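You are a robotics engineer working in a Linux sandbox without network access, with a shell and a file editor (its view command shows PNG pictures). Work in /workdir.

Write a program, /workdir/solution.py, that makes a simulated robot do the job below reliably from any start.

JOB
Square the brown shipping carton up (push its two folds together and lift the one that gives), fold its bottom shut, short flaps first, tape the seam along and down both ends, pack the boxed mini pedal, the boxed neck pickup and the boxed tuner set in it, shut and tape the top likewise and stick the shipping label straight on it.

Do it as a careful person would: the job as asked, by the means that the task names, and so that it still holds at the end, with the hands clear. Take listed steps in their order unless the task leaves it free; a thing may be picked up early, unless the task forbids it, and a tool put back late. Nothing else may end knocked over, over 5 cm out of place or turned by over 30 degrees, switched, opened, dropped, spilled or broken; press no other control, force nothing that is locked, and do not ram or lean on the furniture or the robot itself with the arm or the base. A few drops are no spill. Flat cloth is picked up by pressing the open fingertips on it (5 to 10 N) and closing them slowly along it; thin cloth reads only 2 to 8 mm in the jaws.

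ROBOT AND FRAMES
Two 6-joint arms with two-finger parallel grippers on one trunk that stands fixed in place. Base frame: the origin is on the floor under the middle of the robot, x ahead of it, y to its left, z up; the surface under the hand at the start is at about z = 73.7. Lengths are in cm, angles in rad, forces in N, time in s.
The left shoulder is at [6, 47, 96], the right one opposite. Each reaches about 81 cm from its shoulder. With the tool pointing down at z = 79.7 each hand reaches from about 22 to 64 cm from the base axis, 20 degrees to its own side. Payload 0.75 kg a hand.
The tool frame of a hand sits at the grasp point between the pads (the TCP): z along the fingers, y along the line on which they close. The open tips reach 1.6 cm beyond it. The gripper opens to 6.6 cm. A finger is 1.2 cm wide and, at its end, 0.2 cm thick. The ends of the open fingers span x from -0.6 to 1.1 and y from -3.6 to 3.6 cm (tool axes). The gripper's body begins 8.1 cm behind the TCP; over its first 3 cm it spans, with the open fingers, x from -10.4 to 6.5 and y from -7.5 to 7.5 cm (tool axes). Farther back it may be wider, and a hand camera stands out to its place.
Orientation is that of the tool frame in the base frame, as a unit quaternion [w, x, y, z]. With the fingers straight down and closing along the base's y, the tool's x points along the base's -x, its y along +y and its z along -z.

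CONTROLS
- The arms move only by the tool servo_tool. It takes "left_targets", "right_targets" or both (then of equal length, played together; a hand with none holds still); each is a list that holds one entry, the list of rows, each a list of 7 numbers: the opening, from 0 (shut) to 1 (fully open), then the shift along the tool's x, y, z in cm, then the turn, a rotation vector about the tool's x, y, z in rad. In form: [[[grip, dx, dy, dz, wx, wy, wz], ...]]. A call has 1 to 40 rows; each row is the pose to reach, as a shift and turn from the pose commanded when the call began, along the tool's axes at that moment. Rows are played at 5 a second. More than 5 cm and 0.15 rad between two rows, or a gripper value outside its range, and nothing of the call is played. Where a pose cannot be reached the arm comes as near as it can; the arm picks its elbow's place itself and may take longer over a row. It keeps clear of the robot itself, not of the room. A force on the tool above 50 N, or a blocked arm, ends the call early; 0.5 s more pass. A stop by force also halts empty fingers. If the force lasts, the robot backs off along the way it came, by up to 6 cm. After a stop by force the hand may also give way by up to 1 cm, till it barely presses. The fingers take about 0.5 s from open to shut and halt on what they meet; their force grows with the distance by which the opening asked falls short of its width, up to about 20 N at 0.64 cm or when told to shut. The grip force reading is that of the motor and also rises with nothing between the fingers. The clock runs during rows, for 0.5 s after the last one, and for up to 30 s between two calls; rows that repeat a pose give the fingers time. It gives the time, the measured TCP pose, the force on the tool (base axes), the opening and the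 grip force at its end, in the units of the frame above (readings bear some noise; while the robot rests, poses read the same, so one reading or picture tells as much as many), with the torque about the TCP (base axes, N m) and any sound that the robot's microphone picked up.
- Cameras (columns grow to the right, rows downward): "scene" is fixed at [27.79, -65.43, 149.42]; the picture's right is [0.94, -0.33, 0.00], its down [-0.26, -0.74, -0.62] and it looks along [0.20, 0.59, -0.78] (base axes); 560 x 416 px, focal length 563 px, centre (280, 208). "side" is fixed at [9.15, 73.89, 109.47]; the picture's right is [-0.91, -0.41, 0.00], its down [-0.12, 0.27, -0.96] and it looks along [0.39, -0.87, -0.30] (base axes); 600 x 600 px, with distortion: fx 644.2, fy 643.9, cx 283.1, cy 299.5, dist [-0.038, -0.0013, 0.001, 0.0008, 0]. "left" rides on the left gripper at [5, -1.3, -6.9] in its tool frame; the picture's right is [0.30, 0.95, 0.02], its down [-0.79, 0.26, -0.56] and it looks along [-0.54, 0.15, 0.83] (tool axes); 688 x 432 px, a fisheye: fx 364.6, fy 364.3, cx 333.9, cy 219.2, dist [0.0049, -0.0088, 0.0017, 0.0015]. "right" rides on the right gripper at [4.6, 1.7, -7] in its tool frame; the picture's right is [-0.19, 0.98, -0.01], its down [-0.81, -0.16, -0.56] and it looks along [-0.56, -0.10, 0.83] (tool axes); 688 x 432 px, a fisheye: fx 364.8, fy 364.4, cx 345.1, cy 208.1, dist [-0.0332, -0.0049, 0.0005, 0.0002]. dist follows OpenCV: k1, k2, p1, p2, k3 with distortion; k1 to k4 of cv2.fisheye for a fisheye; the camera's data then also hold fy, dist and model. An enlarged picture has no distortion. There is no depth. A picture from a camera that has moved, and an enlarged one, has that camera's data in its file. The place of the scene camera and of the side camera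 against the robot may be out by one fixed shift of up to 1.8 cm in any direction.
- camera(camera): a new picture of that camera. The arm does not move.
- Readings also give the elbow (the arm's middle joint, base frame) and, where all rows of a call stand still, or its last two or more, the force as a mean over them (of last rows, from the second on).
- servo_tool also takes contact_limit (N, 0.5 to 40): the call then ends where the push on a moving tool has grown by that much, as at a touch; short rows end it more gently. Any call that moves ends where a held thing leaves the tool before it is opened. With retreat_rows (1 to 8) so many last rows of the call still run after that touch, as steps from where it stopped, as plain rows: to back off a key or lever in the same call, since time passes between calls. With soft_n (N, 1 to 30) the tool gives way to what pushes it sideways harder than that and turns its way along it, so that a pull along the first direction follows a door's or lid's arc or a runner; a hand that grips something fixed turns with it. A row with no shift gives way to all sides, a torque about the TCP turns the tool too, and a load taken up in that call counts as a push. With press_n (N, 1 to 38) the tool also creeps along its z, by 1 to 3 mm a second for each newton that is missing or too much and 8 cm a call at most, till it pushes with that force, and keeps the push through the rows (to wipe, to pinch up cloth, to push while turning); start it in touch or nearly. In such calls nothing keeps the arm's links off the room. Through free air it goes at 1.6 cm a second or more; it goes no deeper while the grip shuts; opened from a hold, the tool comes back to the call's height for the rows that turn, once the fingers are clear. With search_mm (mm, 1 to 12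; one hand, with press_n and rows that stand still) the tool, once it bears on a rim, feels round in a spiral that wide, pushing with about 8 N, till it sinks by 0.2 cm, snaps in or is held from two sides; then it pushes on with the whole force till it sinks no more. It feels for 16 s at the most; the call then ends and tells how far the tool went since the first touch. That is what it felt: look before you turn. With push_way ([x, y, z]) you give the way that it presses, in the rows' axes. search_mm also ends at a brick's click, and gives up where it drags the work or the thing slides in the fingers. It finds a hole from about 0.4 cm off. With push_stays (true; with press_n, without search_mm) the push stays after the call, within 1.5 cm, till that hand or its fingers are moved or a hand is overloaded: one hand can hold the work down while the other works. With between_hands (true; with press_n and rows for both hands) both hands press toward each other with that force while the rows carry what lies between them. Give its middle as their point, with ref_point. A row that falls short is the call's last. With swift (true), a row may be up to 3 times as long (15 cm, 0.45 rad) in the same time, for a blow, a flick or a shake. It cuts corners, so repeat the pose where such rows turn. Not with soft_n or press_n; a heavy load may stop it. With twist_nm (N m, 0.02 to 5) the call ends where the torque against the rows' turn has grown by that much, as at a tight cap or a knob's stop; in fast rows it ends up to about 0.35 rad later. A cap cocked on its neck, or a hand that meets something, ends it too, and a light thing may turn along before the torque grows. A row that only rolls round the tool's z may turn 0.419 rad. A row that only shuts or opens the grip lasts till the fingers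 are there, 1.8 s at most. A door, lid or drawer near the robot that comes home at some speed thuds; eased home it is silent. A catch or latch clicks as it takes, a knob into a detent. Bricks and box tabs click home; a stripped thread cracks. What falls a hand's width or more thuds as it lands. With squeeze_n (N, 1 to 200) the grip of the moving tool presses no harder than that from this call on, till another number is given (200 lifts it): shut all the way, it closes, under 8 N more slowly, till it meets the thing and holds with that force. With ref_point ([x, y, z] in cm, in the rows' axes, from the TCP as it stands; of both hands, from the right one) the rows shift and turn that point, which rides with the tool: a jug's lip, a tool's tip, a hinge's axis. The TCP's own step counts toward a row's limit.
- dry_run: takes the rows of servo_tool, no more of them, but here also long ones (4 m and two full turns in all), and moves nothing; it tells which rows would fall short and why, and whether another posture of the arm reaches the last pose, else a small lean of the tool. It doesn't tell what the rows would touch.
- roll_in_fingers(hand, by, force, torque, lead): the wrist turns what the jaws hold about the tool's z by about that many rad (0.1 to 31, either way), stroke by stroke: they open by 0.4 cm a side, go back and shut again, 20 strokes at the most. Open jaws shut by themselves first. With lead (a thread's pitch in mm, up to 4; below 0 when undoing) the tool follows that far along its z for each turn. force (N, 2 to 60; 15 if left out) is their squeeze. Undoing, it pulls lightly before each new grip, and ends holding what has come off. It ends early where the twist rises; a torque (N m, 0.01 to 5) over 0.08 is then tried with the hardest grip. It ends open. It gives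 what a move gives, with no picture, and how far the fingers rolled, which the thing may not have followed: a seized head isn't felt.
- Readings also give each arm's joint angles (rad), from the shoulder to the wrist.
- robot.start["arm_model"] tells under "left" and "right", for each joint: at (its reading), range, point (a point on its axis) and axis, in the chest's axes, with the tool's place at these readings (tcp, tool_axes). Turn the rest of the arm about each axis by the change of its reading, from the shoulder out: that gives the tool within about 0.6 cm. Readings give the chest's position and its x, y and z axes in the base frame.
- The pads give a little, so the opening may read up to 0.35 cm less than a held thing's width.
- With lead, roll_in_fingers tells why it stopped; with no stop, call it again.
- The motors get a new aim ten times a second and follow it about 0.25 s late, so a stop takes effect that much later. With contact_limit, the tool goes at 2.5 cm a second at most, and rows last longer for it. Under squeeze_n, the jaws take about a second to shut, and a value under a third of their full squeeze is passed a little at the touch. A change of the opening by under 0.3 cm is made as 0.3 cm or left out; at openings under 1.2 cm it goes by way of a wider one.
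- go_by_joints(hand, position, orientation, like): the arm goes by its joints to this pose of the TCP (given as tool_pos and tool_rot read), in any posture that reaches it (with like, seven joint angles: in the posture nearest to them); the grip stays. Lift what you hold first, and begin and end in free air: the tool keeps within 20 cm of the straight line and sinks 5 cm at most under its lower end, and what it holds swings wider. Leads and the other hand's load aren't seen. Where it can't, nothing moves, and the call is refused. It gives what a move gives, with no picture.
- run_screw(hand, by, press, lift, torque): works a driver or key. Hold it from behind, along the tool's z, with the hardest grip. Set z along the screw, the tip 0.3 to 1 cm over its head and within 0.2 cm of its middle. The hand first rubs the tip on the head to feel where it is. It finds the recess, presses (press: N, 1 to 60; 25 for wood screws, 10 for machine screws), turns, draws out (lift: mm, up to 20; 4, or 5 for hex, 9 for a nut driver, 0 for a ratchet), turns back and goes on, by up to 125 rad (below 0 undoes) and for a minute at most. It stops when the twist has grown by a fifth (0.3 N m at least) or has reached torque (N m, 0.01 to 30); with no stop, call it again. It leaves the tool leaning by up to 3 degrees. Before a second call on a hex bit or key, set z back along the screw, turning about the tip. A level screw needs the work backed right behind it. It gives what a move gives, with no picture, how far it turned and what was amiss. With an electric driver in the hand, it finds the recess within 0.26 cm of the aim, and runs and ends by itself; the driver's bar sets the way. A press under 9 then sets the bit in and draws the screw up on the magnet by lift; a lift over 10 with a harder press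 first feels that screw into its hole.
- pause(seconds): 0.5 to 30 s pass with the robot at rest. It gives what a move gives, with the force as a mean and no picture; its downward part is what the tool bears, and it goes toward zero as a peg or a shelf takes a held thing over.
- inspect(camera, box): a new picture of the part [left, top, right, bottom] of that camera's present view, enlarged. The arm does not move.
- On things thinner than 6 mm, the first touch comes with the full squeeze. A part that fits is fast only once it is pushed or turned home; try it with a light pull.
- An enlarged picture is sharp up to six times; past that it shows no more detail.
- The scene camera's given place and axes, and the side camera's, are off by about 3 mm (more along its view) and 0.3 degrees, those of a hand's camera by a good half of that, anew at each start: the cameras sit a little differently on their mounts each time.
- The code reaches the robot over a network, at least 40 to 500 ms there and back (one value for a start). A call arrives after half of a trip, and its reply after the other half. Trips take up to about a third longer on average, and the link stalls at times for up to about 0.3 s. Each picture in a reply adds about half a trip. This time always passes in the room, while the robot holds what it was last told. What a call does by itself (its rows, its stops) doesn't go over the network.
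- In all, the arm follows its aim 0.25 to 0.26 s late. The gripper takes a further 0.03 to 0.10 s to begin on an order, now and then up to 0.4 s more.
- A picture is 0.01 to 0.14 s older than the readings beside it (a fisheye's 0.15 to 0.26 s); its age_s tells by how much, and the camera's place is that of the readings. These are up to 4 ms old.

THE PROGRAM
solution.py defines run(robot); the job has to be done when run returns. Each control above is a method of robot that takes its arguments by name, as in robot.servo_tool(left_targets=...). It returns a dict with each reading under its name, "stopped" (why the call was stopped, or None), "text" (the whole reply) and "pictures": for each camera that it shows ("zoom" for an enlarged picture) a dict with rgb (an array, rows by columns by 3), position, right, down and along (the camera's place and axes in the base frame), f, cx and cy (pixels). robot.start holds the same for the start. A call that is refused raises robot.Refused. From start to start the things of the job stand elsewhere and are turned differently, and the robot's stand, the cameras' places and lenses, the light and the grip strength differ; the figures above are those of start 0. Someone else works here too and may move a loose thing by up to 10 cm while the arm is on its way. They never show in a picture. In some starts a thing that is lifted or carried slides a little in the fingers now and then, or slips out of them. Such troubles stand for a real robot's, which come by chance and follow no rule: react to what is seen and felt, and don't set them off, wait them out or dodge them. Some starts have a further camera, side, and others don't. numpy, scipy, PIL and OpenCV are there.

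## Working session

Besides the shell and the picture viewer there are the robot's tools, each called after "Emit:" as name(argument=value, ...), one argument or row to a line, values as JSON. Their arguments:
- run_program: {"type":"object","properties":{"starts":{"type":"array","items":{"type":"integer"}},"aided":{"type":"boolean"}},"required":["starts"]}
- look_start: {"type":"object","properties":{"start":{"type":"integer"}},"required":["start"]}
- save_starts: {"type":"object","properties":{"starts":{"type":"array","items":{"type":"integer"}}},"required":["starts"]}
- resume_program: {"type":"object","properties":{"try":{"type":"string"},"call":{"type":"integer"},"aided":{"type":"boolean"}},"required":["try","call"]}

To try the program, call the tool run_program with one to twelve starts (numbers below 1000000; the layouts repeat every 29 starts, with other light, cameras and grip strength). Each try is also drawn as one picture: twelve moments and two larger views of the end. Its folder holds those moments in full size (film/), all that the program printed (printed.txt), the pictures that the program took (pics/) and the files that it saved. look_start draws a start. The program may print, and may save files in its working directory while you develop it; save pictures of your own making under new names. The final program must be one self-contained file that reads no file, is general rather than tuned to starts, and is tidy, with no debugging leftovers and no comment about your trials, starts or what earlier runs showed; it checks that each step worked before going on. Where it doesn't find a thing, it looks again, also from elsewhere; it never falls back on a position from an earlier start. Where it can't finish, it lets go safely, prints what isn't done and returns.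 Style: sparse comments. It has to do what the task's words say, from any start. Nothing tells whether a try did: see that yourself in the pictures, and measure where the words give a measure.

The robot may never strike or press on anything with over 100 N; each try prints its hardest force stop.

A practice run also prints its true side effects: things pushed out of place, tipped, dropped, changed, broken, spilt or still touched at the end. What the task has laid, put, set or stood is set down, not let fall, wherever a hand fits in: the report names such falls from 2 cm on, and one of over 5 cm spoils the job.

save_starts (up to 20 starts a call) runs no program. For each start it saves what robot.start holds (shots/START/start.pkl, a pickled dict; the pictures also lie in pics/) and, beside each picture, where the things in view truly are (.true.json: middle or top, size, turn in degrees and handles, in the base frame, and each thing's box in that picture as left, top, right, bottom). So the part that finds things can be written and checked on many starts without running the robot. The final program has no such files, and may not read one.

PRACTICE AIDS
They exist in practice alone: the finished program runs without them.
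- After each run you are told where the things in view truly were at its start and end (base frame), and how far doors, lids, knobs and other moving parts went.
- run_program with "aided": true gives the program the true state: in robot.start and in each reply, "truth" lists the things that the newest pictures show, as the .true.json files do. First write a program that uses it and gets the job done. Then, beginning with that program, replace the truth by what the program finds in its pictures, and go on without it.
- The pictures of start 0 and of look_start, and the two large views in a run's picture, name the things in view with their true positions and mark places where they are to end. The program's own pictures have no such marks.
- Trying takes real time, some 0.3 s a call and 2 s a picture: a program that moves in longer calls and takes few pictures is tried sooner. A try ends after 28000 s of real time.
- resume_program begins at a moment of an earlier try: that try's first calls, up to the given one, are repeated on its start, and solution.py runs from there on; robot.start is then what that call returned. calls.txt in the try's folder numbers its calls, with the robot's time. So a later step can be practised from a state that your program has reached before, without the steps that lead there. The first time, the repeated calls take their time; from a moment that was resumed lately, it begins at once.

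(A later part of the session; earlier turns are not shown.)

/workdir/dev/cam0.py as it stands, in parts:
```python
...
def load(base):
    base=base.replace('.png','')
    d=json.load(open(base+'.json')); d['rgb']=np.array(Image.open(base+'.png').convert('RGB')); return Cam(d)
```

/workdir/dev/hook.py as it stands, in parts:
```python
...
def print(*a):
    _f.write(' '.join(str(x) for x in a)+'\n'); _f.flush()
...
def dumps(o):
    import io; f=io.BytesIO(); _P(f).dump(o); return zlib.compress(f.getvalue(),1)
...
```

```bash
cd /workdir && cat src/c_view.py src/e_job.py dev/hook.py mk.py dev/e.py dev/env.py out.sh tail.sh last.sh
```

```text
# ---------------------------------------------------------------- pictures and calibration

class View:
    """One picture with the place and the lens of its camera."""

    def __init__(self, picture, arm):
        self.rgb, self.arm = picture["rgb"], arm
        u, _, vt = np.linalg.svd(np.array([picture["right"], picture["down"], picture["along"]], float).T)
        self.told = np.array(picture["position"], float), u @ vt
        self.focal = vec(picture["f"], picture.get("fy", picture["f"]))
        self.centre = vec(picture["cx"], picture["cy"]) - 0.5
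        self.fisheye = np.array(picture["dist"], float) if picture.get("model") == "fisheye" else None
        if arm:
            self.reading = arm.reading.copy()

    def place(self, scene_error):
        p, R = self.told
        error = scene_error
        if self.arm:
            told_p, told_R = self.arm.links(self.reading)[2:]
            true_p, true_R = self.arm.pose(self.reading + self.arm.offset)
            p, R, error = true_p + true_R @ told_R.T @ (p - told_p), true_R @ told_R.T @ R, self.arm.mount
        self.p, self.R = p + R @ error[:3], R @ rot(error[3:])

    def stretch(self, angle):
        k, a2 = self.fisheye, angle * angle
        return 1 + a2 * (k[0] + a2 * (k[1] + a2 * (k[2] + a2 * k[3])))

    def project(self, points):
        d = (points - self.p) @ self.R
        if self.fisheye is None:
            scale = 1 / np.maximum(d[..., 2], 1e-3)
        else:
            r = np.hypot(d[..., 0], d[..., 1]) + 1e-9
            angle = np.minimum(np.arctan2(r, d[..., 2]), 1.5)
            scale = angle * self.stretch(angle) / r
        return d[..., :2] * scale[..., None] * self.focal + self.centre

    def rays(self, pixels):
        xy = (pixels - self.centre) / self.focal
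        r = norm(xy) + 1e-9
        angle = np.arctan(r)
        if self.fisheye is not None:
            for _ in range(10):
                angle = r / self.stretch(angle)
        return np.concatenate([xy * (np.sin(angle) / r)[..., None], np.cos(angle)[..., None]], -1) @ self.R.T

    def shows(self, pixels):
        height, width = self.rgb.shape[:2]
        inside = (pixels > 3).all(-1) & (pixels < [width - 4, height - 4]).all(-1)
        return inside if self.fisheye is None else inside & (norm(pixels - self.centre) < 340)

    def sample(self, points, image=None):
        """The picture's values at a grid of points in the room, and which of them it shows."""
        pixels = self.project(points).astype(np.float32)
        return cv2.remap(self.rgb if image is None else image, pixels, None, cv2.INTER_LINEAR), self.shows(pixels)


def level_grid(xs, ys, z):
    x, y = np.meshgrid(xs, ys, indexing="ij")
    return np.stack([x, y, np.full_like(x, z)], -1)


def matched_rays(views, z):
    """Pairs of rays from different pictures to the same feature of the bench."""
    grid = level_grid(np.arange(18, 85, 0.1), np.arange(-70, 70, 0.1), z)
    sift, found = cv2.SIFT_create(1800, contrastThreshold=0.015), []
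    for view in views:
        grey, shown = view.sample(grid, cv2.cvtColor(view.rgb, cv2.COLOR_RGB2GRAY))
        keys, codes = sift.detectAndCompute(grey, shown.astype(np.uint8))
        places = grid[0, 0] + 0.1 * np.array([(k.pt[1], k.pt[0], 0) for k in keys]).reshape(-1, 3)
        found.append((places, codes, unit(places - view.p) @ view.R))
    pairs = []
    for i, (places_i, codes_i, rays_i) in enumerate(found):
        for j, (places_j, codes_j, rays_j) in enumerate(found[:i]):
            if min(len(places_i), len(places_j)) < 10 or norm(views[i].p - views[j].p) < 4:
                continue
            good = [a for a, b in cv2.BFMatcher().knnMatch(codes_i, codes_j, 2)
                    if a.distance < 0.72 * b.distance and norm(places_i[a.queryIdx] - places_j[a.trainIdx]) < 12]
            if len(good) > 5:
                pairs += [(i, j, rays_i[m.queryIdx], rays_j[m.trainIdx]) for m in good[::1 + len(good) // 80]]
    if len(pairs) < 200:
        raise Failed("the cameras could not be calibrated")
    return [np.array(column) for column in zip(*pairs)]


def calibrate(body, views, z):
    """Bundle adjustment: finds the arms' joint offsets and the cameras' true places."""
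    first, second, rays_a, rays_b = matched_rays(views, z)
    arm_spread = [0.012, 0.008, 0.008, 0.05, 0.04, 0.04] + [0.8] * 3 + [0.12] * 3 + [0.002] * 3
    spread = np.r_[arm_spread * 2, [1.0] * 3, [0.004] * 3, ([0.04] * 3 + [0.002] * 3) * len(views)]

    def cameras(x):
        for arm, e in zip(body.arms, x[:30].reshape(2, 15)):
            arm.q = arm.q + e[:6] - arm.offset
            arm.offset, arm.shift, arm.mount = e[:6], e[6:9], e[9:]
        body.scene_error = x[30:36]
        for view, e in zip(views, x[36:].reshape(-1, 6)):
            view.place(body.scene_error)
            if view.arm:
                view.p, view.R = view.p + e[:3], rot(e[3:]) @ view.R
        return np.array([v.p for v in views]), np.array([v.R for v in views])

    def misses(a, b, base):
        return (np.cross(a, b) * base).sum(1) / np.hypot(norm(np.cross(a, base)), norm(np.cross(b, base))) / 0.002

    def tool_errors():
        usual = [arm.solve(vec(40, 12 * arm.side, 85), DOWN) for arm in body.arms]
        return sum(arm.pose(q)[0] - arm.links(q - arm.offset)[2] for arm, q in zip(body.arms, usual)) / 0.2

    x, index = np.zeros(len(spread)), np.arange(len(first))[:, None]
    for turn in range(18):
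        ps, Rs = cameras(x)
        anchor = tool_errors()
        chain, anchor_slope = np.eye(6 * len(views), len(x), 36), np.zeros((3, len(x)))
        chain[np.repeat([v.arm is None for v in views], 6)] = 0
        for k in range(36):
            moved_p, moved_R = cameras(x + 1e-5 * np.eye(len(x))[k])
            chain[:, k] = np.c_[moved_p - ps, rotvec(moved_R @ Rs.transpose(0, 2, 1))].ravel() / 1e-5
            anchor_slope[:, k] = (tool_errors() - anchor) / 1e-5
        a, b = np.einsum("nij,nj->ni", Rs[first], rays_a), np.einsum("nij,nj->ni", Rs[second], rays_b)
        base = ps[first] - ps[second]
        miss, slope = misses(a, b, base), np.zeros((len(a), len(views), 6))
        for k, e in enumerate(1e-5 * np.eye(3)):
            shifted = misses(a, b, base + e) - miss
            slope[index, np.c_[first, second], k] = np.c_[shifted, -shifted]
            slope[index, np.c_[first, second], k + 3] = np.c_[misses(a + np.cross(e, a), b, base) - miss,
                                                              misses(a, b + np.cross(e, b), base) - miss]
        slope = slope.reshape(len(a), -1) @ chain / 1e-5
        weight = (1 + (miss / max(1.5, 30 * 0.7**turn))**2)**-2
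        x = x - np.linalg.solve((slope.T * weight) @ slope + anchor_slope.T @ anchor_slope + np.diag(spread**-2.0),
                                slope.T @ (weight * miss) + anchor_slope.T @ anchor + x / spread**2)
    cameras(x)
    return np.mean(np.abs(miss) < 1.5)


# ---------------------------------------------------------------- the job

class Job:
    SURVEY = [((30, 16, 99), -0.4, 0.6, 0.0), ((41, 15, 104), -1.2, 0.2, 0.4), ((49, 27, 102), -1.7, 0.35, -0.9),
              ((33, 36, 104), -0.9, 0.35, 0.5), ((42, 43, 101), 0.0, 0.0, 0.0), ((37, 30, 100), 0.7, 0.3, 0.9),
              ((44, 17, 97), 0.0, 0.0, 0.0)]

    def __init__(self, robot):
        self.body = Body(robot)
        self.left, self.right = self.arms = self.body.arms
        self.move = self.body.move
        self.table = 74.0

    def survey(self):
        for arm in self.arms:
            self.body.jump(arm, arm.solve(arm.aim.p + UP, DOWN))
        views = []
        for p, azimuth, tilt, roll in self.SURVEY:
            self.move({a: Goal(vec(1, a.side, 1) * p, pointing(a.side * azimuth, tilt, a.side * roll), 1.0)
                       for a in self.arms}, swing=True, hold=3)
            views += [self.body.look(arm) for arm in self.arms]
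            if p[1] > 40:
                views.append(self.body.look("scene"))
        self.views = views
        return calibrate(self.body, views, self.table + 2)


import pickle, zlib, time, builtins, traceback
np.set_printoptions(precision=2,suppress=True,linewidth=200)
_f=open('out.txt','w')
def print(*a):
    _f.write(' '.join(str(x) for x in a)+'\n'); _f.flush()
T={}; MARKS={}
class Cnt:
    def __init__(s,r,n): s._r=r; s.n=n; s.Refused=r.Refused; s.start=r.start; s.last=r.start; s.see(r.start)
    def see(s,r):
        for t in r.get('truth',[]): T[t['name'].replace('brown shipping carton ','')]=t
    def __getattr__(s,k):
        f=getattr(s._r,k)
        def g(**kw):
            s.n+=1
            try: r=f(**kw)
            except s.Refused as e: print('  REFUSED',k,str(e)[:200]); raise
            s.see(r)
            if 'clock' in r and 'left_tool_pos' in r:
                s.last=r
                extra=[l[:170] for l in r['text'].split('\n') if not l.startswith(('left_','right_','clock','chest','left joints','right joints','stops so far','stopped','heard: rip'))]
                if extra: print('  !',s.n,extra)
                if r['stopped']: print('  STOP',s.n,r['stopped'][:110])
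            return r
        return g
_between=Arm.between; _clip=[0]
def between(s,a,b,u,swing):
    if u==1:
        d=s.shortfall(b.p,b.R,s.bend)
        if d>.3 and _clip[0]!=ROB.n: _clip[0]=ROB.n; print('  CLIP',ROB.n,s.name,round(d,1),s.solve(b.p,b.R,s.bend))
    return _between(s,a,b,u,swing)
Arm.between=between
class _P(pickle.Pickler):
    def persistent_id(s,o):
        if o is ROB: return 'ROB'
        if isinstance(o,type) and globals().get(o.__name__) is o and o.__module__==Arm.__module__: return o.__name__
class _U(pickle.Unpickler):
    def persistent_load(s,k): return globals().get(k)
def dumps(o):
    import io; f=io.BytesIO(); _P(f).dump(o); return zlib.compress(f.getvalue(),1)
def loads(b):
    import io; return _U(io.BytesIO(zlib.decompress(b))).load()
def mark(job,tag=''):
    MARKS[ROB.n]=dumps((job,T)); pickle.dump(MARKS,open('cl.pkl','wb')); print('== mark',tag,ROB.n,'t',ROB.last.get('clock'))
def begin(robot):
    global ROB
    ROB=Cnt(robot,RES['n'] if RES else 0)
    if RES:
        job,t=loads(bytes.fromhex(RES['s'])); T.update({**t,**T}); return job
def ctruth(tag=''):
    c=T.get('brown shipping carton',{})
    print(tag,'carton',c.get('centre'),c.get('yaw'),c.get('tilt'),' '.join(''.join(w[0] for w in n.split())+'=%g'%round(t['now']) for n,t in sorted(T.items()) if abs(t.get('now',0))>1.9 and n not in('back wall','right wall')))
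def ef(b): return ' '.join(f"{a.name[0]} lag={a.lag.round(1)} F={a.force.round()}" for a in b.arms)
import sys,pickle,glob,os
res=None
src=''.join(open(f).read() for f in sorted(glob.glob('src/*.py')))
if sys.argv[1:]==['final']: open('solution.py','w').write(src.rstrip()+'\n'); sys.exit()
if len(sys.argv)>2:
    a=sys.argv[1]; d=glob.glob('runs/%03d_*'%int(a) if a.isdigit() else 'runs/'+a)[0]; n=int(sys.argv[2])
    cl=pickle.load(open(d+'/cl.pkl','rb')); res={'n':n,'s':cl[n].hex()}
open('solution.py','w').write('RES=%r\n'%res+src+open('dev/hook.py').read()+open('dev/e.py').read())
def run(robot):
    begin(robot); j=Job(ROB); t=time.process_time()
    print(j.survey(),time.process_time()-t)
    for a in j.arms: print(np.degrees(a.offset),a.shift,a.mount,a.lag)
    print(j.body.scene_error); mark(j)
import glob,sys,os,json
RES=None; ROB=object()
for _n in sorted(glob.glob('src/*.py')): exec(compile(open(_n).read(),_n,'exec'))
exec(open('dev/hook.py').read().replace("_f=open('out.txt','w')\ndef print","def _print").replace('Arm.between=between',''))
#!/bin/bash
D=$(ls -d runs/* | tail -1); cut -c1-${1:-200} $D/out.txt
#!/bin/bash
# usage: tail.sh n cols height
D=$(ls -d runs/* | tail -1); python3 dev/mont.py $2 $3 $(ls $D/pics/*.png | tail -$1)
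#!/bin/bash
# usage: last.sh cols height [pattern]
D=$(ls -d runs/* | tail -1)
python3 dev/mont.py $1 $2 $(ls $D/pics/*.png | grep -v "/000_" | grep -E "${3:-.}")
```

```bash
cd /workdir && ls runs | tr '\n' ' ' && for n in 011 015 016 020; do echo "=== $n"; sed -n '/^def run/,$p' $(ls -d runs/${n}_* | head -1)/solution.py | cut -c1-220; done; nproc; free -g
```

```text
002_start0 003_start2 004_start0 005_start1 006_start0 007_start16 008_start16 009_start2 010_start2 011_start3 012_start3 013_start3 014_start3 015_start2 016_start2 017_start2 018_start2 019_start2 020_start2 021_start2 022_start2 023_start2 024_start2 025_start2 026_start2 027_start2 028_start2 029_start2 030_start2 031_start2 032_start2 033_start2 034_start2 035_start2 036_start2 036_start5 037_start2 === 011
def run(robot):
    b=B(robot)
    b.go(left=([35,15,98],DOWN),right=([35,-30,100],DOWN))
    for c in('scene','right','left'): b.cam(c)
    ins=b.T['inside']; z0=ins['top'][2]-8.9
    def rep(tag): print(tag,b.T['left wall']['now'],b.T['brown shipping carton']['centre'],b.last['left_contact_force'],b.last['right_contact_force'],b.mp('right')-b.p['right'])
    for tl,tr,hl,hr in [(.35,.35,0,0.5),(.3,.2,0,0.1),(.45,.45,0,0.3)]:
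        c=b.T['brown shipping carton']; a=rad(c['yaw']+90); A=Rz(a); C=V(*c['centre'][:2],z0)
        W=lambda *p: C+A@V(*p)
        RL=lambda t:A@frame([0,-np.sin(t),-np.cos(t)],x=[0,1,0]); RR=lambda t:A@frame([0,np.sin(t),-np.cos(t)],x=[0,-1,0])
        tip=V(-0.6,0,1.6)
        L=lambda *p,t=tl:(W(*p)-RL(t)@tip,RL(t),0.5); Rr=lambda *p,t=tr:(W(*p)-RR(t)@tip,RR(t),0.5)
        b.go(left=L(0,13,7),right=Rr(0,-30.5,7))
        b.go(left=L(0,13,1.5),right=Rr(0,-30.5,1.5),step=1.5)
        b.touch('left'); zl=(b.mp('left')+RL(tl)@tip)[2]-z0
        b.touch('right'); zr=(b.mp('right')+RR(tr)@tip)[2]-z0
        print('VARIANT',tl,tr,hl,hr,zl,zr); zl+=-0.1+hl; zr+=0.3+hr
        b.go(left=L(0,11.3,zl),right=Rr(0,-28,zr),step=.4); rep('sq')
        b.go(right=Rr(0,-28,zr+2.5),step=.4); rep('lift')
        for d in (2,3,4,5):
            b.go(left=L(-d*.5,12-d*.6,zl),right=Rr(0,-29+d,zr+2.5),step=.4,hold=3); rep(d)
            if b.T['left wall']['now']>4: return
        for dl,dr in [(0,-.15),(0,-.3),(.2,-.3),(.2,0),(0,0)]:
            b.go(left=L(-d*.5,12-d*.6,zl+dl*1.5,t=tl+dl),right=Rr(0,-29+d,zr+2.5,t=tr+dr),rstep=.03); rep((dl,dr))
            if b.T['left wall']['now']>4: return
        b.go(left=L(0,11.3,zl),right=Rr(0,-28,zr),step=.8)
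        b.go(left=L(0,13,zl),right=Rr(0,-31,zr),step=.8)
        b.go(left=L(0,13,4),right=Rr(0,-31,4),step=.8)
=== 015
def run(robot):
    b=B(robot)
    c=b.T['brown shipping carton']; z0=c['foot_top_z'][0]
    a=rad(c['yaw']+90); A=Rz(a); C=V(*c['centre'][:2],z0)
    W=lambda *p: C+A@V(*p)
    RR=lambda t:A@Rx(t)@DOWN; tr=V(0.25,-1.65,1.6)
    RL=lambda t:A@frame([0,-np.sin(t),-np.cos(t)],x=[0,1,0]); tl=V(1.1,0,1.6)
    dz={'left':0,'right':0}
    L=lambda y,z,t:(W(0,y+1.7*np.cos(t),z+dz['left'])-RL(t)@tl,RL(t),.5)
    R=lambda y,z,t:(W(0,y,z+dz['right'])-RR(t)@tr,RR(t),.5)
    b.go(left=[L(13,12,.24),L(13,1,.24)],right=[R(-30.2,12,.55),R(-30.2,1,.55)],step=2.5)
    for h,t in(('left',tl),('right',tr)):
        b.touch(h); dz[h]=(b.mp(h)+b.mR(h)@t)[2]-z0
    print(dz)
    b.go(left=L(13,-.1,.24),right=R(-30.2,.6,.55))
    b.go(left=L(11.3,-.1,.24),right=R(-28.2,.6,.55),step=.5); b.carton('sq'); b.st('','left','right')
    b.go(left=L(11,-.1,.24),right=R(-27.4,3.1,.55),step=.5); b.carton('lift'); b.st('','left','right'); b.mark()
    def arc(ph,sh,t,r=16.4): return R(-12-sh-r*np.cos(rad(ph))-.4*np.sin(rad(ph)),0.4+r*np.sin(rad(ph)),t)
    for ph,sh,t1,t2 in((20,0,.24,.6),(35,2,.24,.7),(50,5,.3,.78),(65,9,.55,.78),(80,10,.8,.78),(90,10,.92,.78)):
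        b.go(left=L(11.5-sh,-.1,t1),right=arc(ph,sh,t2),step=1,rstep=.06); b.carton(ph); b.st('','left','right')
        if ph in(50,90): b.cam('scene'); b.cam('right')
    b.mark()
=== 016
def run(robot):
    b=B(robot); b.sync('left')
    c=b.T['brown shipping carton']; z0=73.7
    a=rad(c['yaw']+90); A=Rz(a); C=V(*c['centre'][:2],z0)
    b.go(right=(b.p['right']+A@V(0,3.5,0),),step=1); b.carton(); b.st('','right')
    b.touch('right',far=4,st=.4); b.carton(); b.st('','right')
    b.go(right=(b.p['right']+V(0,0,-.3),),step=1); b.carton(); b.st('','right'); b.cam('right')
    b.go(left=[(b.p['left']+A@V(0,3,1),),(b.p['left']+A@V(0,6,8),),(b.p['left']+A@V(0,20,20),)],step=2); b.carton('left off'); b.mark()
    p0=b.p['right'].copy(); t0=rad(b.T['right wall']['now'])
    arc=lambda ph:(p0+A@V(0,16.6*(np.cos(t0)-np.cos(rad(ph))),16.6*(np.sin(rad(ph))-np.sin(t0))),)
    for ph in(105,120,135,150,135,120,105,90):
        b.go(right=arc(ph),step=1); b.carton(ph); b.st('','right')
        if ph==150: b.cam('scene')
    b.mark()
    b.go(right=(b.p['right']+V(0,0,1.5),),step=1); b.carton()
    b.go(right=(b.p['right']+A@V(0,-8,5),),step=1); b.carton()
    b.go(right=(None,),hold=30); b.carton()
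    b.cam('scene'); b.mark()
=== 020
def run(robot):
    b=B(robot); z0=73.7
    c=b.T['brown shipping carton']; a=rad(c['yaw']+90); C=V(*c['centre'][:2],z0)
    tip=V(.25,0,1.6)
    def two(c,yaw,roll,half):
        o={}
        for h,s in(('left',1),('right',-1)):
            R=Rz(yaw)@Ry(roll)@frame([0,-s,0],x=[-1,0,0]); o[h]=(c+Rz(yaw)@V(0,s*half,0)-R@tip,R,1)
        return o
    b.go(**two(C+V(0,0,26),a,0,17)); b.go(**two(C+V(0,0,13.5),a,0,15)); b.st('','left','right')
    b.go(**two(C+V(0,0,13.5),a,0,11),step=.7); b.st('','left','right'); b.carton(); b.cam('scene'); b.mark()
    b.go(**two(V(38,-6,z0+23),0,0,11),step=1.5); b.st('','left','right'); b.carton()
    b.go(**two(V(41,-6,z0+23),0,np.pi/2,11),step=1.5); b.st('','left','right'); b.carton(); b.cam('scene')
    b.go(**two(V(41,-6,z0+14.3),0,np.pi/2,11),step=1); b.st('','left','right'); b.carton()
    b.go(**two(V(41,-6,z0+14.3),0,np.pi/2,16),step=.7); b.carton(); b.cam('scene'); b.cam('side'); b.carton(); b.mark()
    for n,t in b.T.items():
        if 'pivot' in t: print(n,t['centre'],t['pivot'])
2
               total        used        free      shared  buff/cache   available
Mem:               3           0           3           0           0           3
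Swap:              0           0           0
```

View /workdir/start0/pics/000_scene.png

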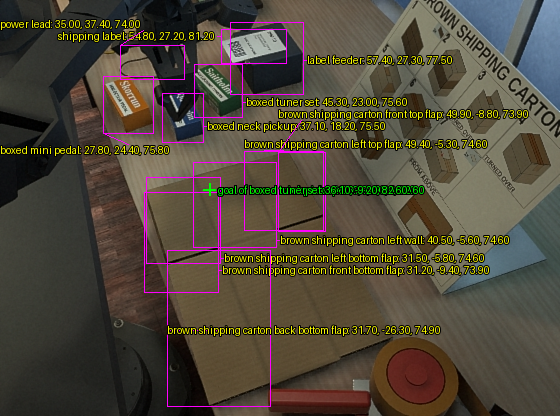

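```bash
cd /workdir && python3 -c "
import json,glob
f=sorted(glob.glob('shots/0/pics/*scene.true.json')+glob.glob('shots/0/*scene.true.json'))[0]
d=json.load(open(f))
d=d if isinstance(d,list) else d.get('things',d)
for t in d: print(json.dumps(t)[:330])
"; cat dev/lay.py
```

```text
{"name": "brown shipping carton", "centre": [40.6, -9.1, 73.9], "size": [24.0, 10.1, 0.4], "yaw": -88.0, "tilt": 0, "foot_top_z": [73.7, 74.1]}
{"name": "boxed mini pedal", "centre": [27.8, 24.4, 75.8], "size": [10.8, 5.5, 4.2], "yaw": -79.0, "tilt": 0, "foot_top_z": [73.7, 77.9], "box": [103, 76, 153, 133]}
{"name": "brown shipping carton inside", "top": [36.1, -9.2, 82.6], "size": [22.8, 15.8], "yaw": -88.0}
{"name": "boxed neck pickup", "centre": [37.1, 18.2, 75.5], "size": [10.0, 5.2, 3.6], "yaw": -86.0, "tilt": 0, "foot_top_z": [73.7, 77.3], "box": [162, 93, 203, 142]}
{"name": "boxed tuner set", "centre": [45.3, 23.0, 75.6], "size": [11.2, 5.0, 3.8], "yaw": -74.0, "tilt": 0, "foot_top_z": [73.7, 77.5], "box": [194, 64, 242, 117]}
{"name": "shipping label", "centre": [54.8, 27.2, 81.2], "size": [7.6, 11.4, 0.0], "yaw": -87.0, "tilt": 0, "foot_top_z": [81.2, 81.3], "box": [221, 29, 286, 63]}
{"name": "brown shipping carton left bottom flap", "centre": [31.5, -5.8, 74.6], "handles": [[28.1, -8.7, 74.7]], "moves": "turns", "axis": [0.03, -1.0, 0.03], "pivot": [35.8, -5.7, 74.6], "now": 0.0, "shut_open": [90.0, 0.0], "box": [146, 177, 220, 263]}
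{"name": "power plug", "centre": [43.6, 30.7, 74.2], "size": [1.1, 1.1, 4.4], "yaw": -105.0, "tilt": 90, "foot_top_z": [73.7, 74.8]}
{"name": "brown shipping carton left wall", "centre": [40.5, -5.6, 74.6], "moves": "turns", "axis": [-1.0, -0.03, 0.0], "pivot": [40.7, -14.1, 74.7], "now": 2.0, "shut_open": [90.0, 0.0], "box": [193, 162, 276, 247]}
{"name": "brown shipping carton front bottom flap", "centre": [31.2, -9.4, 73.9], "handles": [[27.6, -5.6, 73.9]], "moves": "turns", "axis": [-0.03, 1.0, 0.0], "pivot": [35.5, -9.2, 73.9], "now": 0.0, "shut_open": [90.0, 0.0], "box": [144, 192, 218, 292]}
{"name": "label feeder", "centre": [57.4, 27.3, 77.5], "size": [12.0, 11.8, 7.5], "yaw": -87.0, "tilt": 0, "foot_top_z": [73.7, 81.2], "box": [230, 22, 303, 94]}
{"name": "power lead", "centre": [35.0, 37.4, 74.0], "corners": [[28.6, 36.5, 73.9], [41.7, 31.2, 74.2], [43.9, 42.1, 74.2], [29.2, 40.1, 73.9]], "top_z": 74.3, "box": [120, 45, 184, 79]}
{"name": "brown shipping carton left top flap", "centre": [49.4, -5.3, 74.6], "handles": [[52.9, -5.2, 74.6]], "moves": "turns", "axis": [-0.03, 1.0, -0.03], "pivot": [45.1, -5.4, 74.6], "now": 0.0, "shut_open": [90.0, 0.0], "box": [244, 151, 323, 230]}
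{"name": "brown shipping carton front top flap", "centre": [49.9, -8.8, 73.9], "handles": [[53.4, -8.7, 73.9]], "moves": "turns", "axis": [0.03, -1.0, 0.0], "pivot": [45.6, -8.9, 73.9], "now": 0.0, "shut_open": [90.0, 0.0], "box": [278, 152, 325, 231]}
{"name": "power plug", "centre": [45.9, 42.8, 74.2], "size": [1.1, 1.1, 4.4], "yaw": -71.0, "tilt": 90, "foot_top_z": [73.7, 74.8]}
{"name": "brown shipping carton back bottom flap", "centre": [31.7, -26.3, 74.9], "handles": [[28.3, -30.3, 74.9]], "moves": "turns", "axis": [0.03, -1.0, 0.0], "pivot": [36.0, -26.2, 74.9], "now": 0.0, "shut_open": [90.0, 0.0], "box": [167, 250, 270, 406]}
import sys; sys.path.insert(0,'.')
import numpy as np, cv2, json, glob
def things(s):
    T={}
    for f in glob.glob(f'shots/{s}/pics/*.true.json')+glob.glob(f'shots/{s}/*.true.json'):
        d=json.load(open(f)); d=d if isinstance(d,list) else d.get('things',d)
        for t in d: T[t['name']]=t
    return T
im=np.full((4*230,5*300,3),255,np.uint8)
for s in range(20):
    T=things(s); ox,oy=(s%5)*300,(s//5)*230
    P=lambda x,y:(int(ox+125-y*2.4),int(oy+215-x*2.4))
    def rect(c,yaw,x0,x1,y0,y1,col):
        a=np.radians(yaw); R=np.array([[np.cos(a),-np.sin(a)],[np.sin(a),np.cos(a)]]); q=[np.array(c[:2])+R@v for v in([x0,y0],[x1,y0],[x1,y1],[x0,y1])]
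        cv2.polylines(im,[np.array([P(*v) for v in q])],True,col,1); return np.array(q)
    for x in(20,40,60): cv2.line(im,P(x,50),P(x,-70),(225,225,225))
    for y in(-40,-20,0,20): cv2.line(im,P(10,y),P(80,y),(225,225,225) if y else (150,150,150))
    my=[]
    for n,t in T.items():
        if n=='brown shipping carton': rect(t['centre'],t['yaw']+90,-13.6,13.6,-29,12,(0,100,160))
        elif 'size' in t and 'centre' in t and 'plug' not in n:
            q=rect(t['centre'],t['yaw'],-t['size'][0]/2,t['size'][0]/2,-t['size'][1]/2,t['size'][1]/2,(0,0,255) if 'gun' in n else (255,0,0) if 'boxed' in n else (0,0,0))
            if 'boxed' in n: my.append(q[:,1].min())
    cv2.putText(im,f'{s} {min(my):.0f}' if my else str(s),(ox+5,oy+20),0,.5,(0,0,0))
cv2.imwrite('m.png',im)
```

```bash
cd /workdir && for n in 022 023 025 027 031 034; do echo "=== $n"; sed -n '/^def run/,$p' $(ls -d runs/${n}_* | head -1)/solution.py | cut -c1-230; done; python3 dev/lay.py
```

```text
=== 022
def run(robot):
    b=B(robot); z0=73.7
    C=V(36.05,-6.9,z0+18.35); A=Rz(rad(-2.5)); tip=V(.25,0,1.6)
    def two(y,z,t,g=.5):
        o={}
        for h,s in(('left',1),('right',-1)):
            R=A@frame([0,-s*np.sin(t),-np.cos(t)],x=[0,s,0]); o[h]=(C+A@V(0,s*y,z)-R@tip,R,g)
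        return o
    b.go(left=(b.p['left']+V(0,5,6),),right=(b.p['right']+V(0,-3,6),))
    b.go(**two(20,7,1.2),free=True); resync(b,'left'); b.go(**two(15,6,1.2)); b.st('','left','right'); b.mark()
    arc=lambda ph,r=5.5:two(12.2-r*np.sin(rad(ph))+.3*np.cos(rad(ph)),r*np.cos(rad(ph))+.6*np.sin(rad(ph)),max(.2,1.2-rad(ph)*.5))
    for ph in(0,30,60,90,70,50,30,10,60,90,120,90,70,50,90,120,145,120,100,80,60):
        b.go(**arc(ph),step=1); b.carton(ph)
        if ph==145: b.st('','left','right'); b.cam('side')
    b.go(**two(12,16,.6)); b.carton(); b.cam('side'); b.cam('scene'); b.cam('left'); b.mark()
=== 023
def run(robot):
    b=B(robot); z0=73.7; tip=V(.25,0,1.6)
    b.go(left=(b.p['left']+V(0,10,10),),right=(b.p['right']+V(0,-4,10),))
    C,a=stand(b); C[2]=z0; print(C,a)
    P=lambda c,a,z,g:(c+Rz(a)@V(0,-8.7,z),Rz(a)@DOWN,g)
    b.go(right=[P(C,a,31,.6)],free=True); b.go(right=P(C,a,25,.6),step=1.5); b.go(right=P(C,a,25,0),hold=3); b.carton('pinch'); b.st('','right')
    C1=V(38,-5,z0)
    b.go(right=[P(C+(C1-C)*u,a*(1-u),25.3,0) for u in np.linspace(0,1,20)]); b.carton('yaw'); b.st('','right')
    b.go(right=(None,None,.6),hold=2); b.go(right=P(C1,0,33,.6)); b.cam('scene'); b.carton('free'); print(stand(b)); b.mark()
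    C,a=stand(b); C[2]=z0+18.75; A=Rz(a)
    def two(y,z,t,g=.5):
        o={}
        for h,s in(('left',1),('right',-1)):
            R=A@frame([0,-s*np.sin(t),-np.cos(t)],x=[0,s,0]); o[h]=(C+A@V(0,s*y,z)-R@tip,R,g)
        return o
    b.go(**two(15,13,.8),free=True); b.go(**two(12,6,.8))
    arc=lambda ph,r=5.5:two(8.7-r*np.sin(rad(ph))+.7*np.cos(rad(ph)),r*np.cos(rad(ph))+.8*np.sin(rad(ph)),.8)
    for ph in(0,15,30,45,60,75,90):
        b.go(**arc(ph),step=1); b.carton(ph); b.st('','left','right')
        if ph==45 and b.T['front bottom flap']['now']+b.T['back bottom flap']['now']<50: break
    b.cam('scene'); b.cam('side'); b.mark()
=== 025
def run(robot):
    b=B(robot); z0=73.7; tip=V(.25,0,1.6)
    C,a=stand(b); C[2]=z0+18.75; A=Rz(a)
    def two(y,z,t,g=.5):
        o={}
        for h,s in(('left',1),('right',-1)):
            R=A@frame([0,-s*np.sin(t),-np.cos(t)],x=[0,s,0]); o[h]=(C+A@V(0,s*y,z)-R@tip,R,g)
        return o
    b.go(**two(15,13,.8),free=True); b.go(**two(12,6,.8)); print(ef(b))
    arc=lambda ph,r=6:two(8.7-r*np.sin(rad(ph))+.7*np.cos(rad(ph)),r*np.cos(rad(ph))+.8*np.sin(rad(ph)),.8)
    for ph in(0,15,30,45,60,75,90,95):
        b.go(**arc(ph),step=1); b.carton(ph); print('     ',ef(b))
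    b.cam('scene'); b.mark()
    for ph in(75,60,45,30):
        b.go(**arc(ph),step=1); b.carton(ph); print('     ',ef(b))
    b.go(**two(12,10,.8)); b.carton('rel');  b.cam('scene'); b.mark()
=== 027
def run(robot):
    b=B(robot); z0=73.7; tip=V(.25,0,1.6); b.pic0={c:b.cam(c) for c in('scene','side')}; b.cam('left')
    H=np.array([[0,0,-1.],[1,0,0],[0,-1,0]]).T
    def cf():
        C,a=stand(b); C[2]=z0+18.95; return C,Rz(a)
    def roller(*p,n=1,step=1.5,lean=None):
        for i in range(n):
            C,A=cf(); c,G=gunpose(b); r=c+G@V(14.1,-5,0)
            D=np.eye(3) if lean is None else A@Ry(-lean)@H@G.T
            b.go(right=(C+A@V(*p)+D@(b.p['right']-r),D@b.R['right']),step=step,rstep=.06); rep(p)
    def rep(tag):
        C,A=cf(); c,G=gunpose(b); print(tag,'roller',A.T@(c+G@V(14.1,-5,0)-C),'rot',np.degrees(lg(A.T@G@H.T)).round(),'C',C[:2],ef(b))
    b.go(left=(b.p['left']+V(-2,0,-.7),),step=1); b.carton('p'); print(ef(b))
    roller(16,0,-5,n=3,lean=0)
    roller(13.6,0,-5,n=1,lean=0)
    for i in range(3):
        b.go(right=(b.p['right']+V(-.7,0,0),),step=1); rep('in')
    b.cam('side'); b.mark()
    for i in range(7):
        b.go(right=(b.p['right']+V(0,0,1),),step=.5); rep('up')
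    b.carton('p'); C,A=cf(); zoom(b,'side',C+V(12,0,-2),8); b.cam('right'); b.mark()
    print([k for k in b.T])
=== 031
def run(robot):
    b=B(robot); z0=73.7; tip=V(.25,0,1.6); b.pic0={c:b.cam(c) for c in('side','scene')}; b.cam('left')
    b.go(left=(b.p['left']+V(0,0,-.3),Rx(-.07)@b.R['left']),step=1); b.carton('p')
    gmove(b,(0,0,-1),-.2,'lean')
    for i in range(4):
        if 'rip' in b.last['text']: break
        gmove(b,(-.7,0,0),0,'in')
    for i in range(9):
        gmove(b,(0,0,1),0,'up')
        if rpos(b)[2]>.3: break
    gmove(b,(-2,0,-.5),.1,'over'); gmove(b,(-1,0,-1.5),.1,'over')
    for i in range(3): gmove(b,(-2,-.5*rpos(b)[1],-.2),0,'on')
    b.carton('p'); b.mark()
    C,A=cf(b); R=A@Rz(-1.3)@Ry(-.9)@DOWN
    b.go(left=[(b.p['left']+V(0,0,4),),(C+A@V(3,7,4)-R@tip,R,1),(C+A@V(3,7,-.7)-R@tip,R,1)],step=1.5); b.carton('left moved')
    for i in range(10):
        gmove(b,(-2,-.5*rpos(b)[1],0),.15 if i<7 else 0,'on')
        if rpos(b)[0]<-10: break
    b.cam('side'); b.cam('scene'); b.mark()
=== 034
def run(robot):
    b=B(robot); z0=73.7; tip=V(.25,0,1.6); b.pic0={c:b.cam(c) for c in('side',)}; b.cam('left')
    gmove(b,(-1.5,0,.3),0,'on'); gmove(b,(0,0,-2.4),0,'dn'); gmove(b,(-1,0,0),0,'on')
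    for i in range(11):
        gmove(b,(.3,0,-.2),-.14 if i<3 else -.06,'lean')
        if 'snap' in b.last['text']: break
    C,A=cf(b); zoom(b,'side',C+V(9,0,2),8)
    gmove(b,(0,0,6),0,'up'); zoom(b,'side',C+V(9,0,2),8)
```

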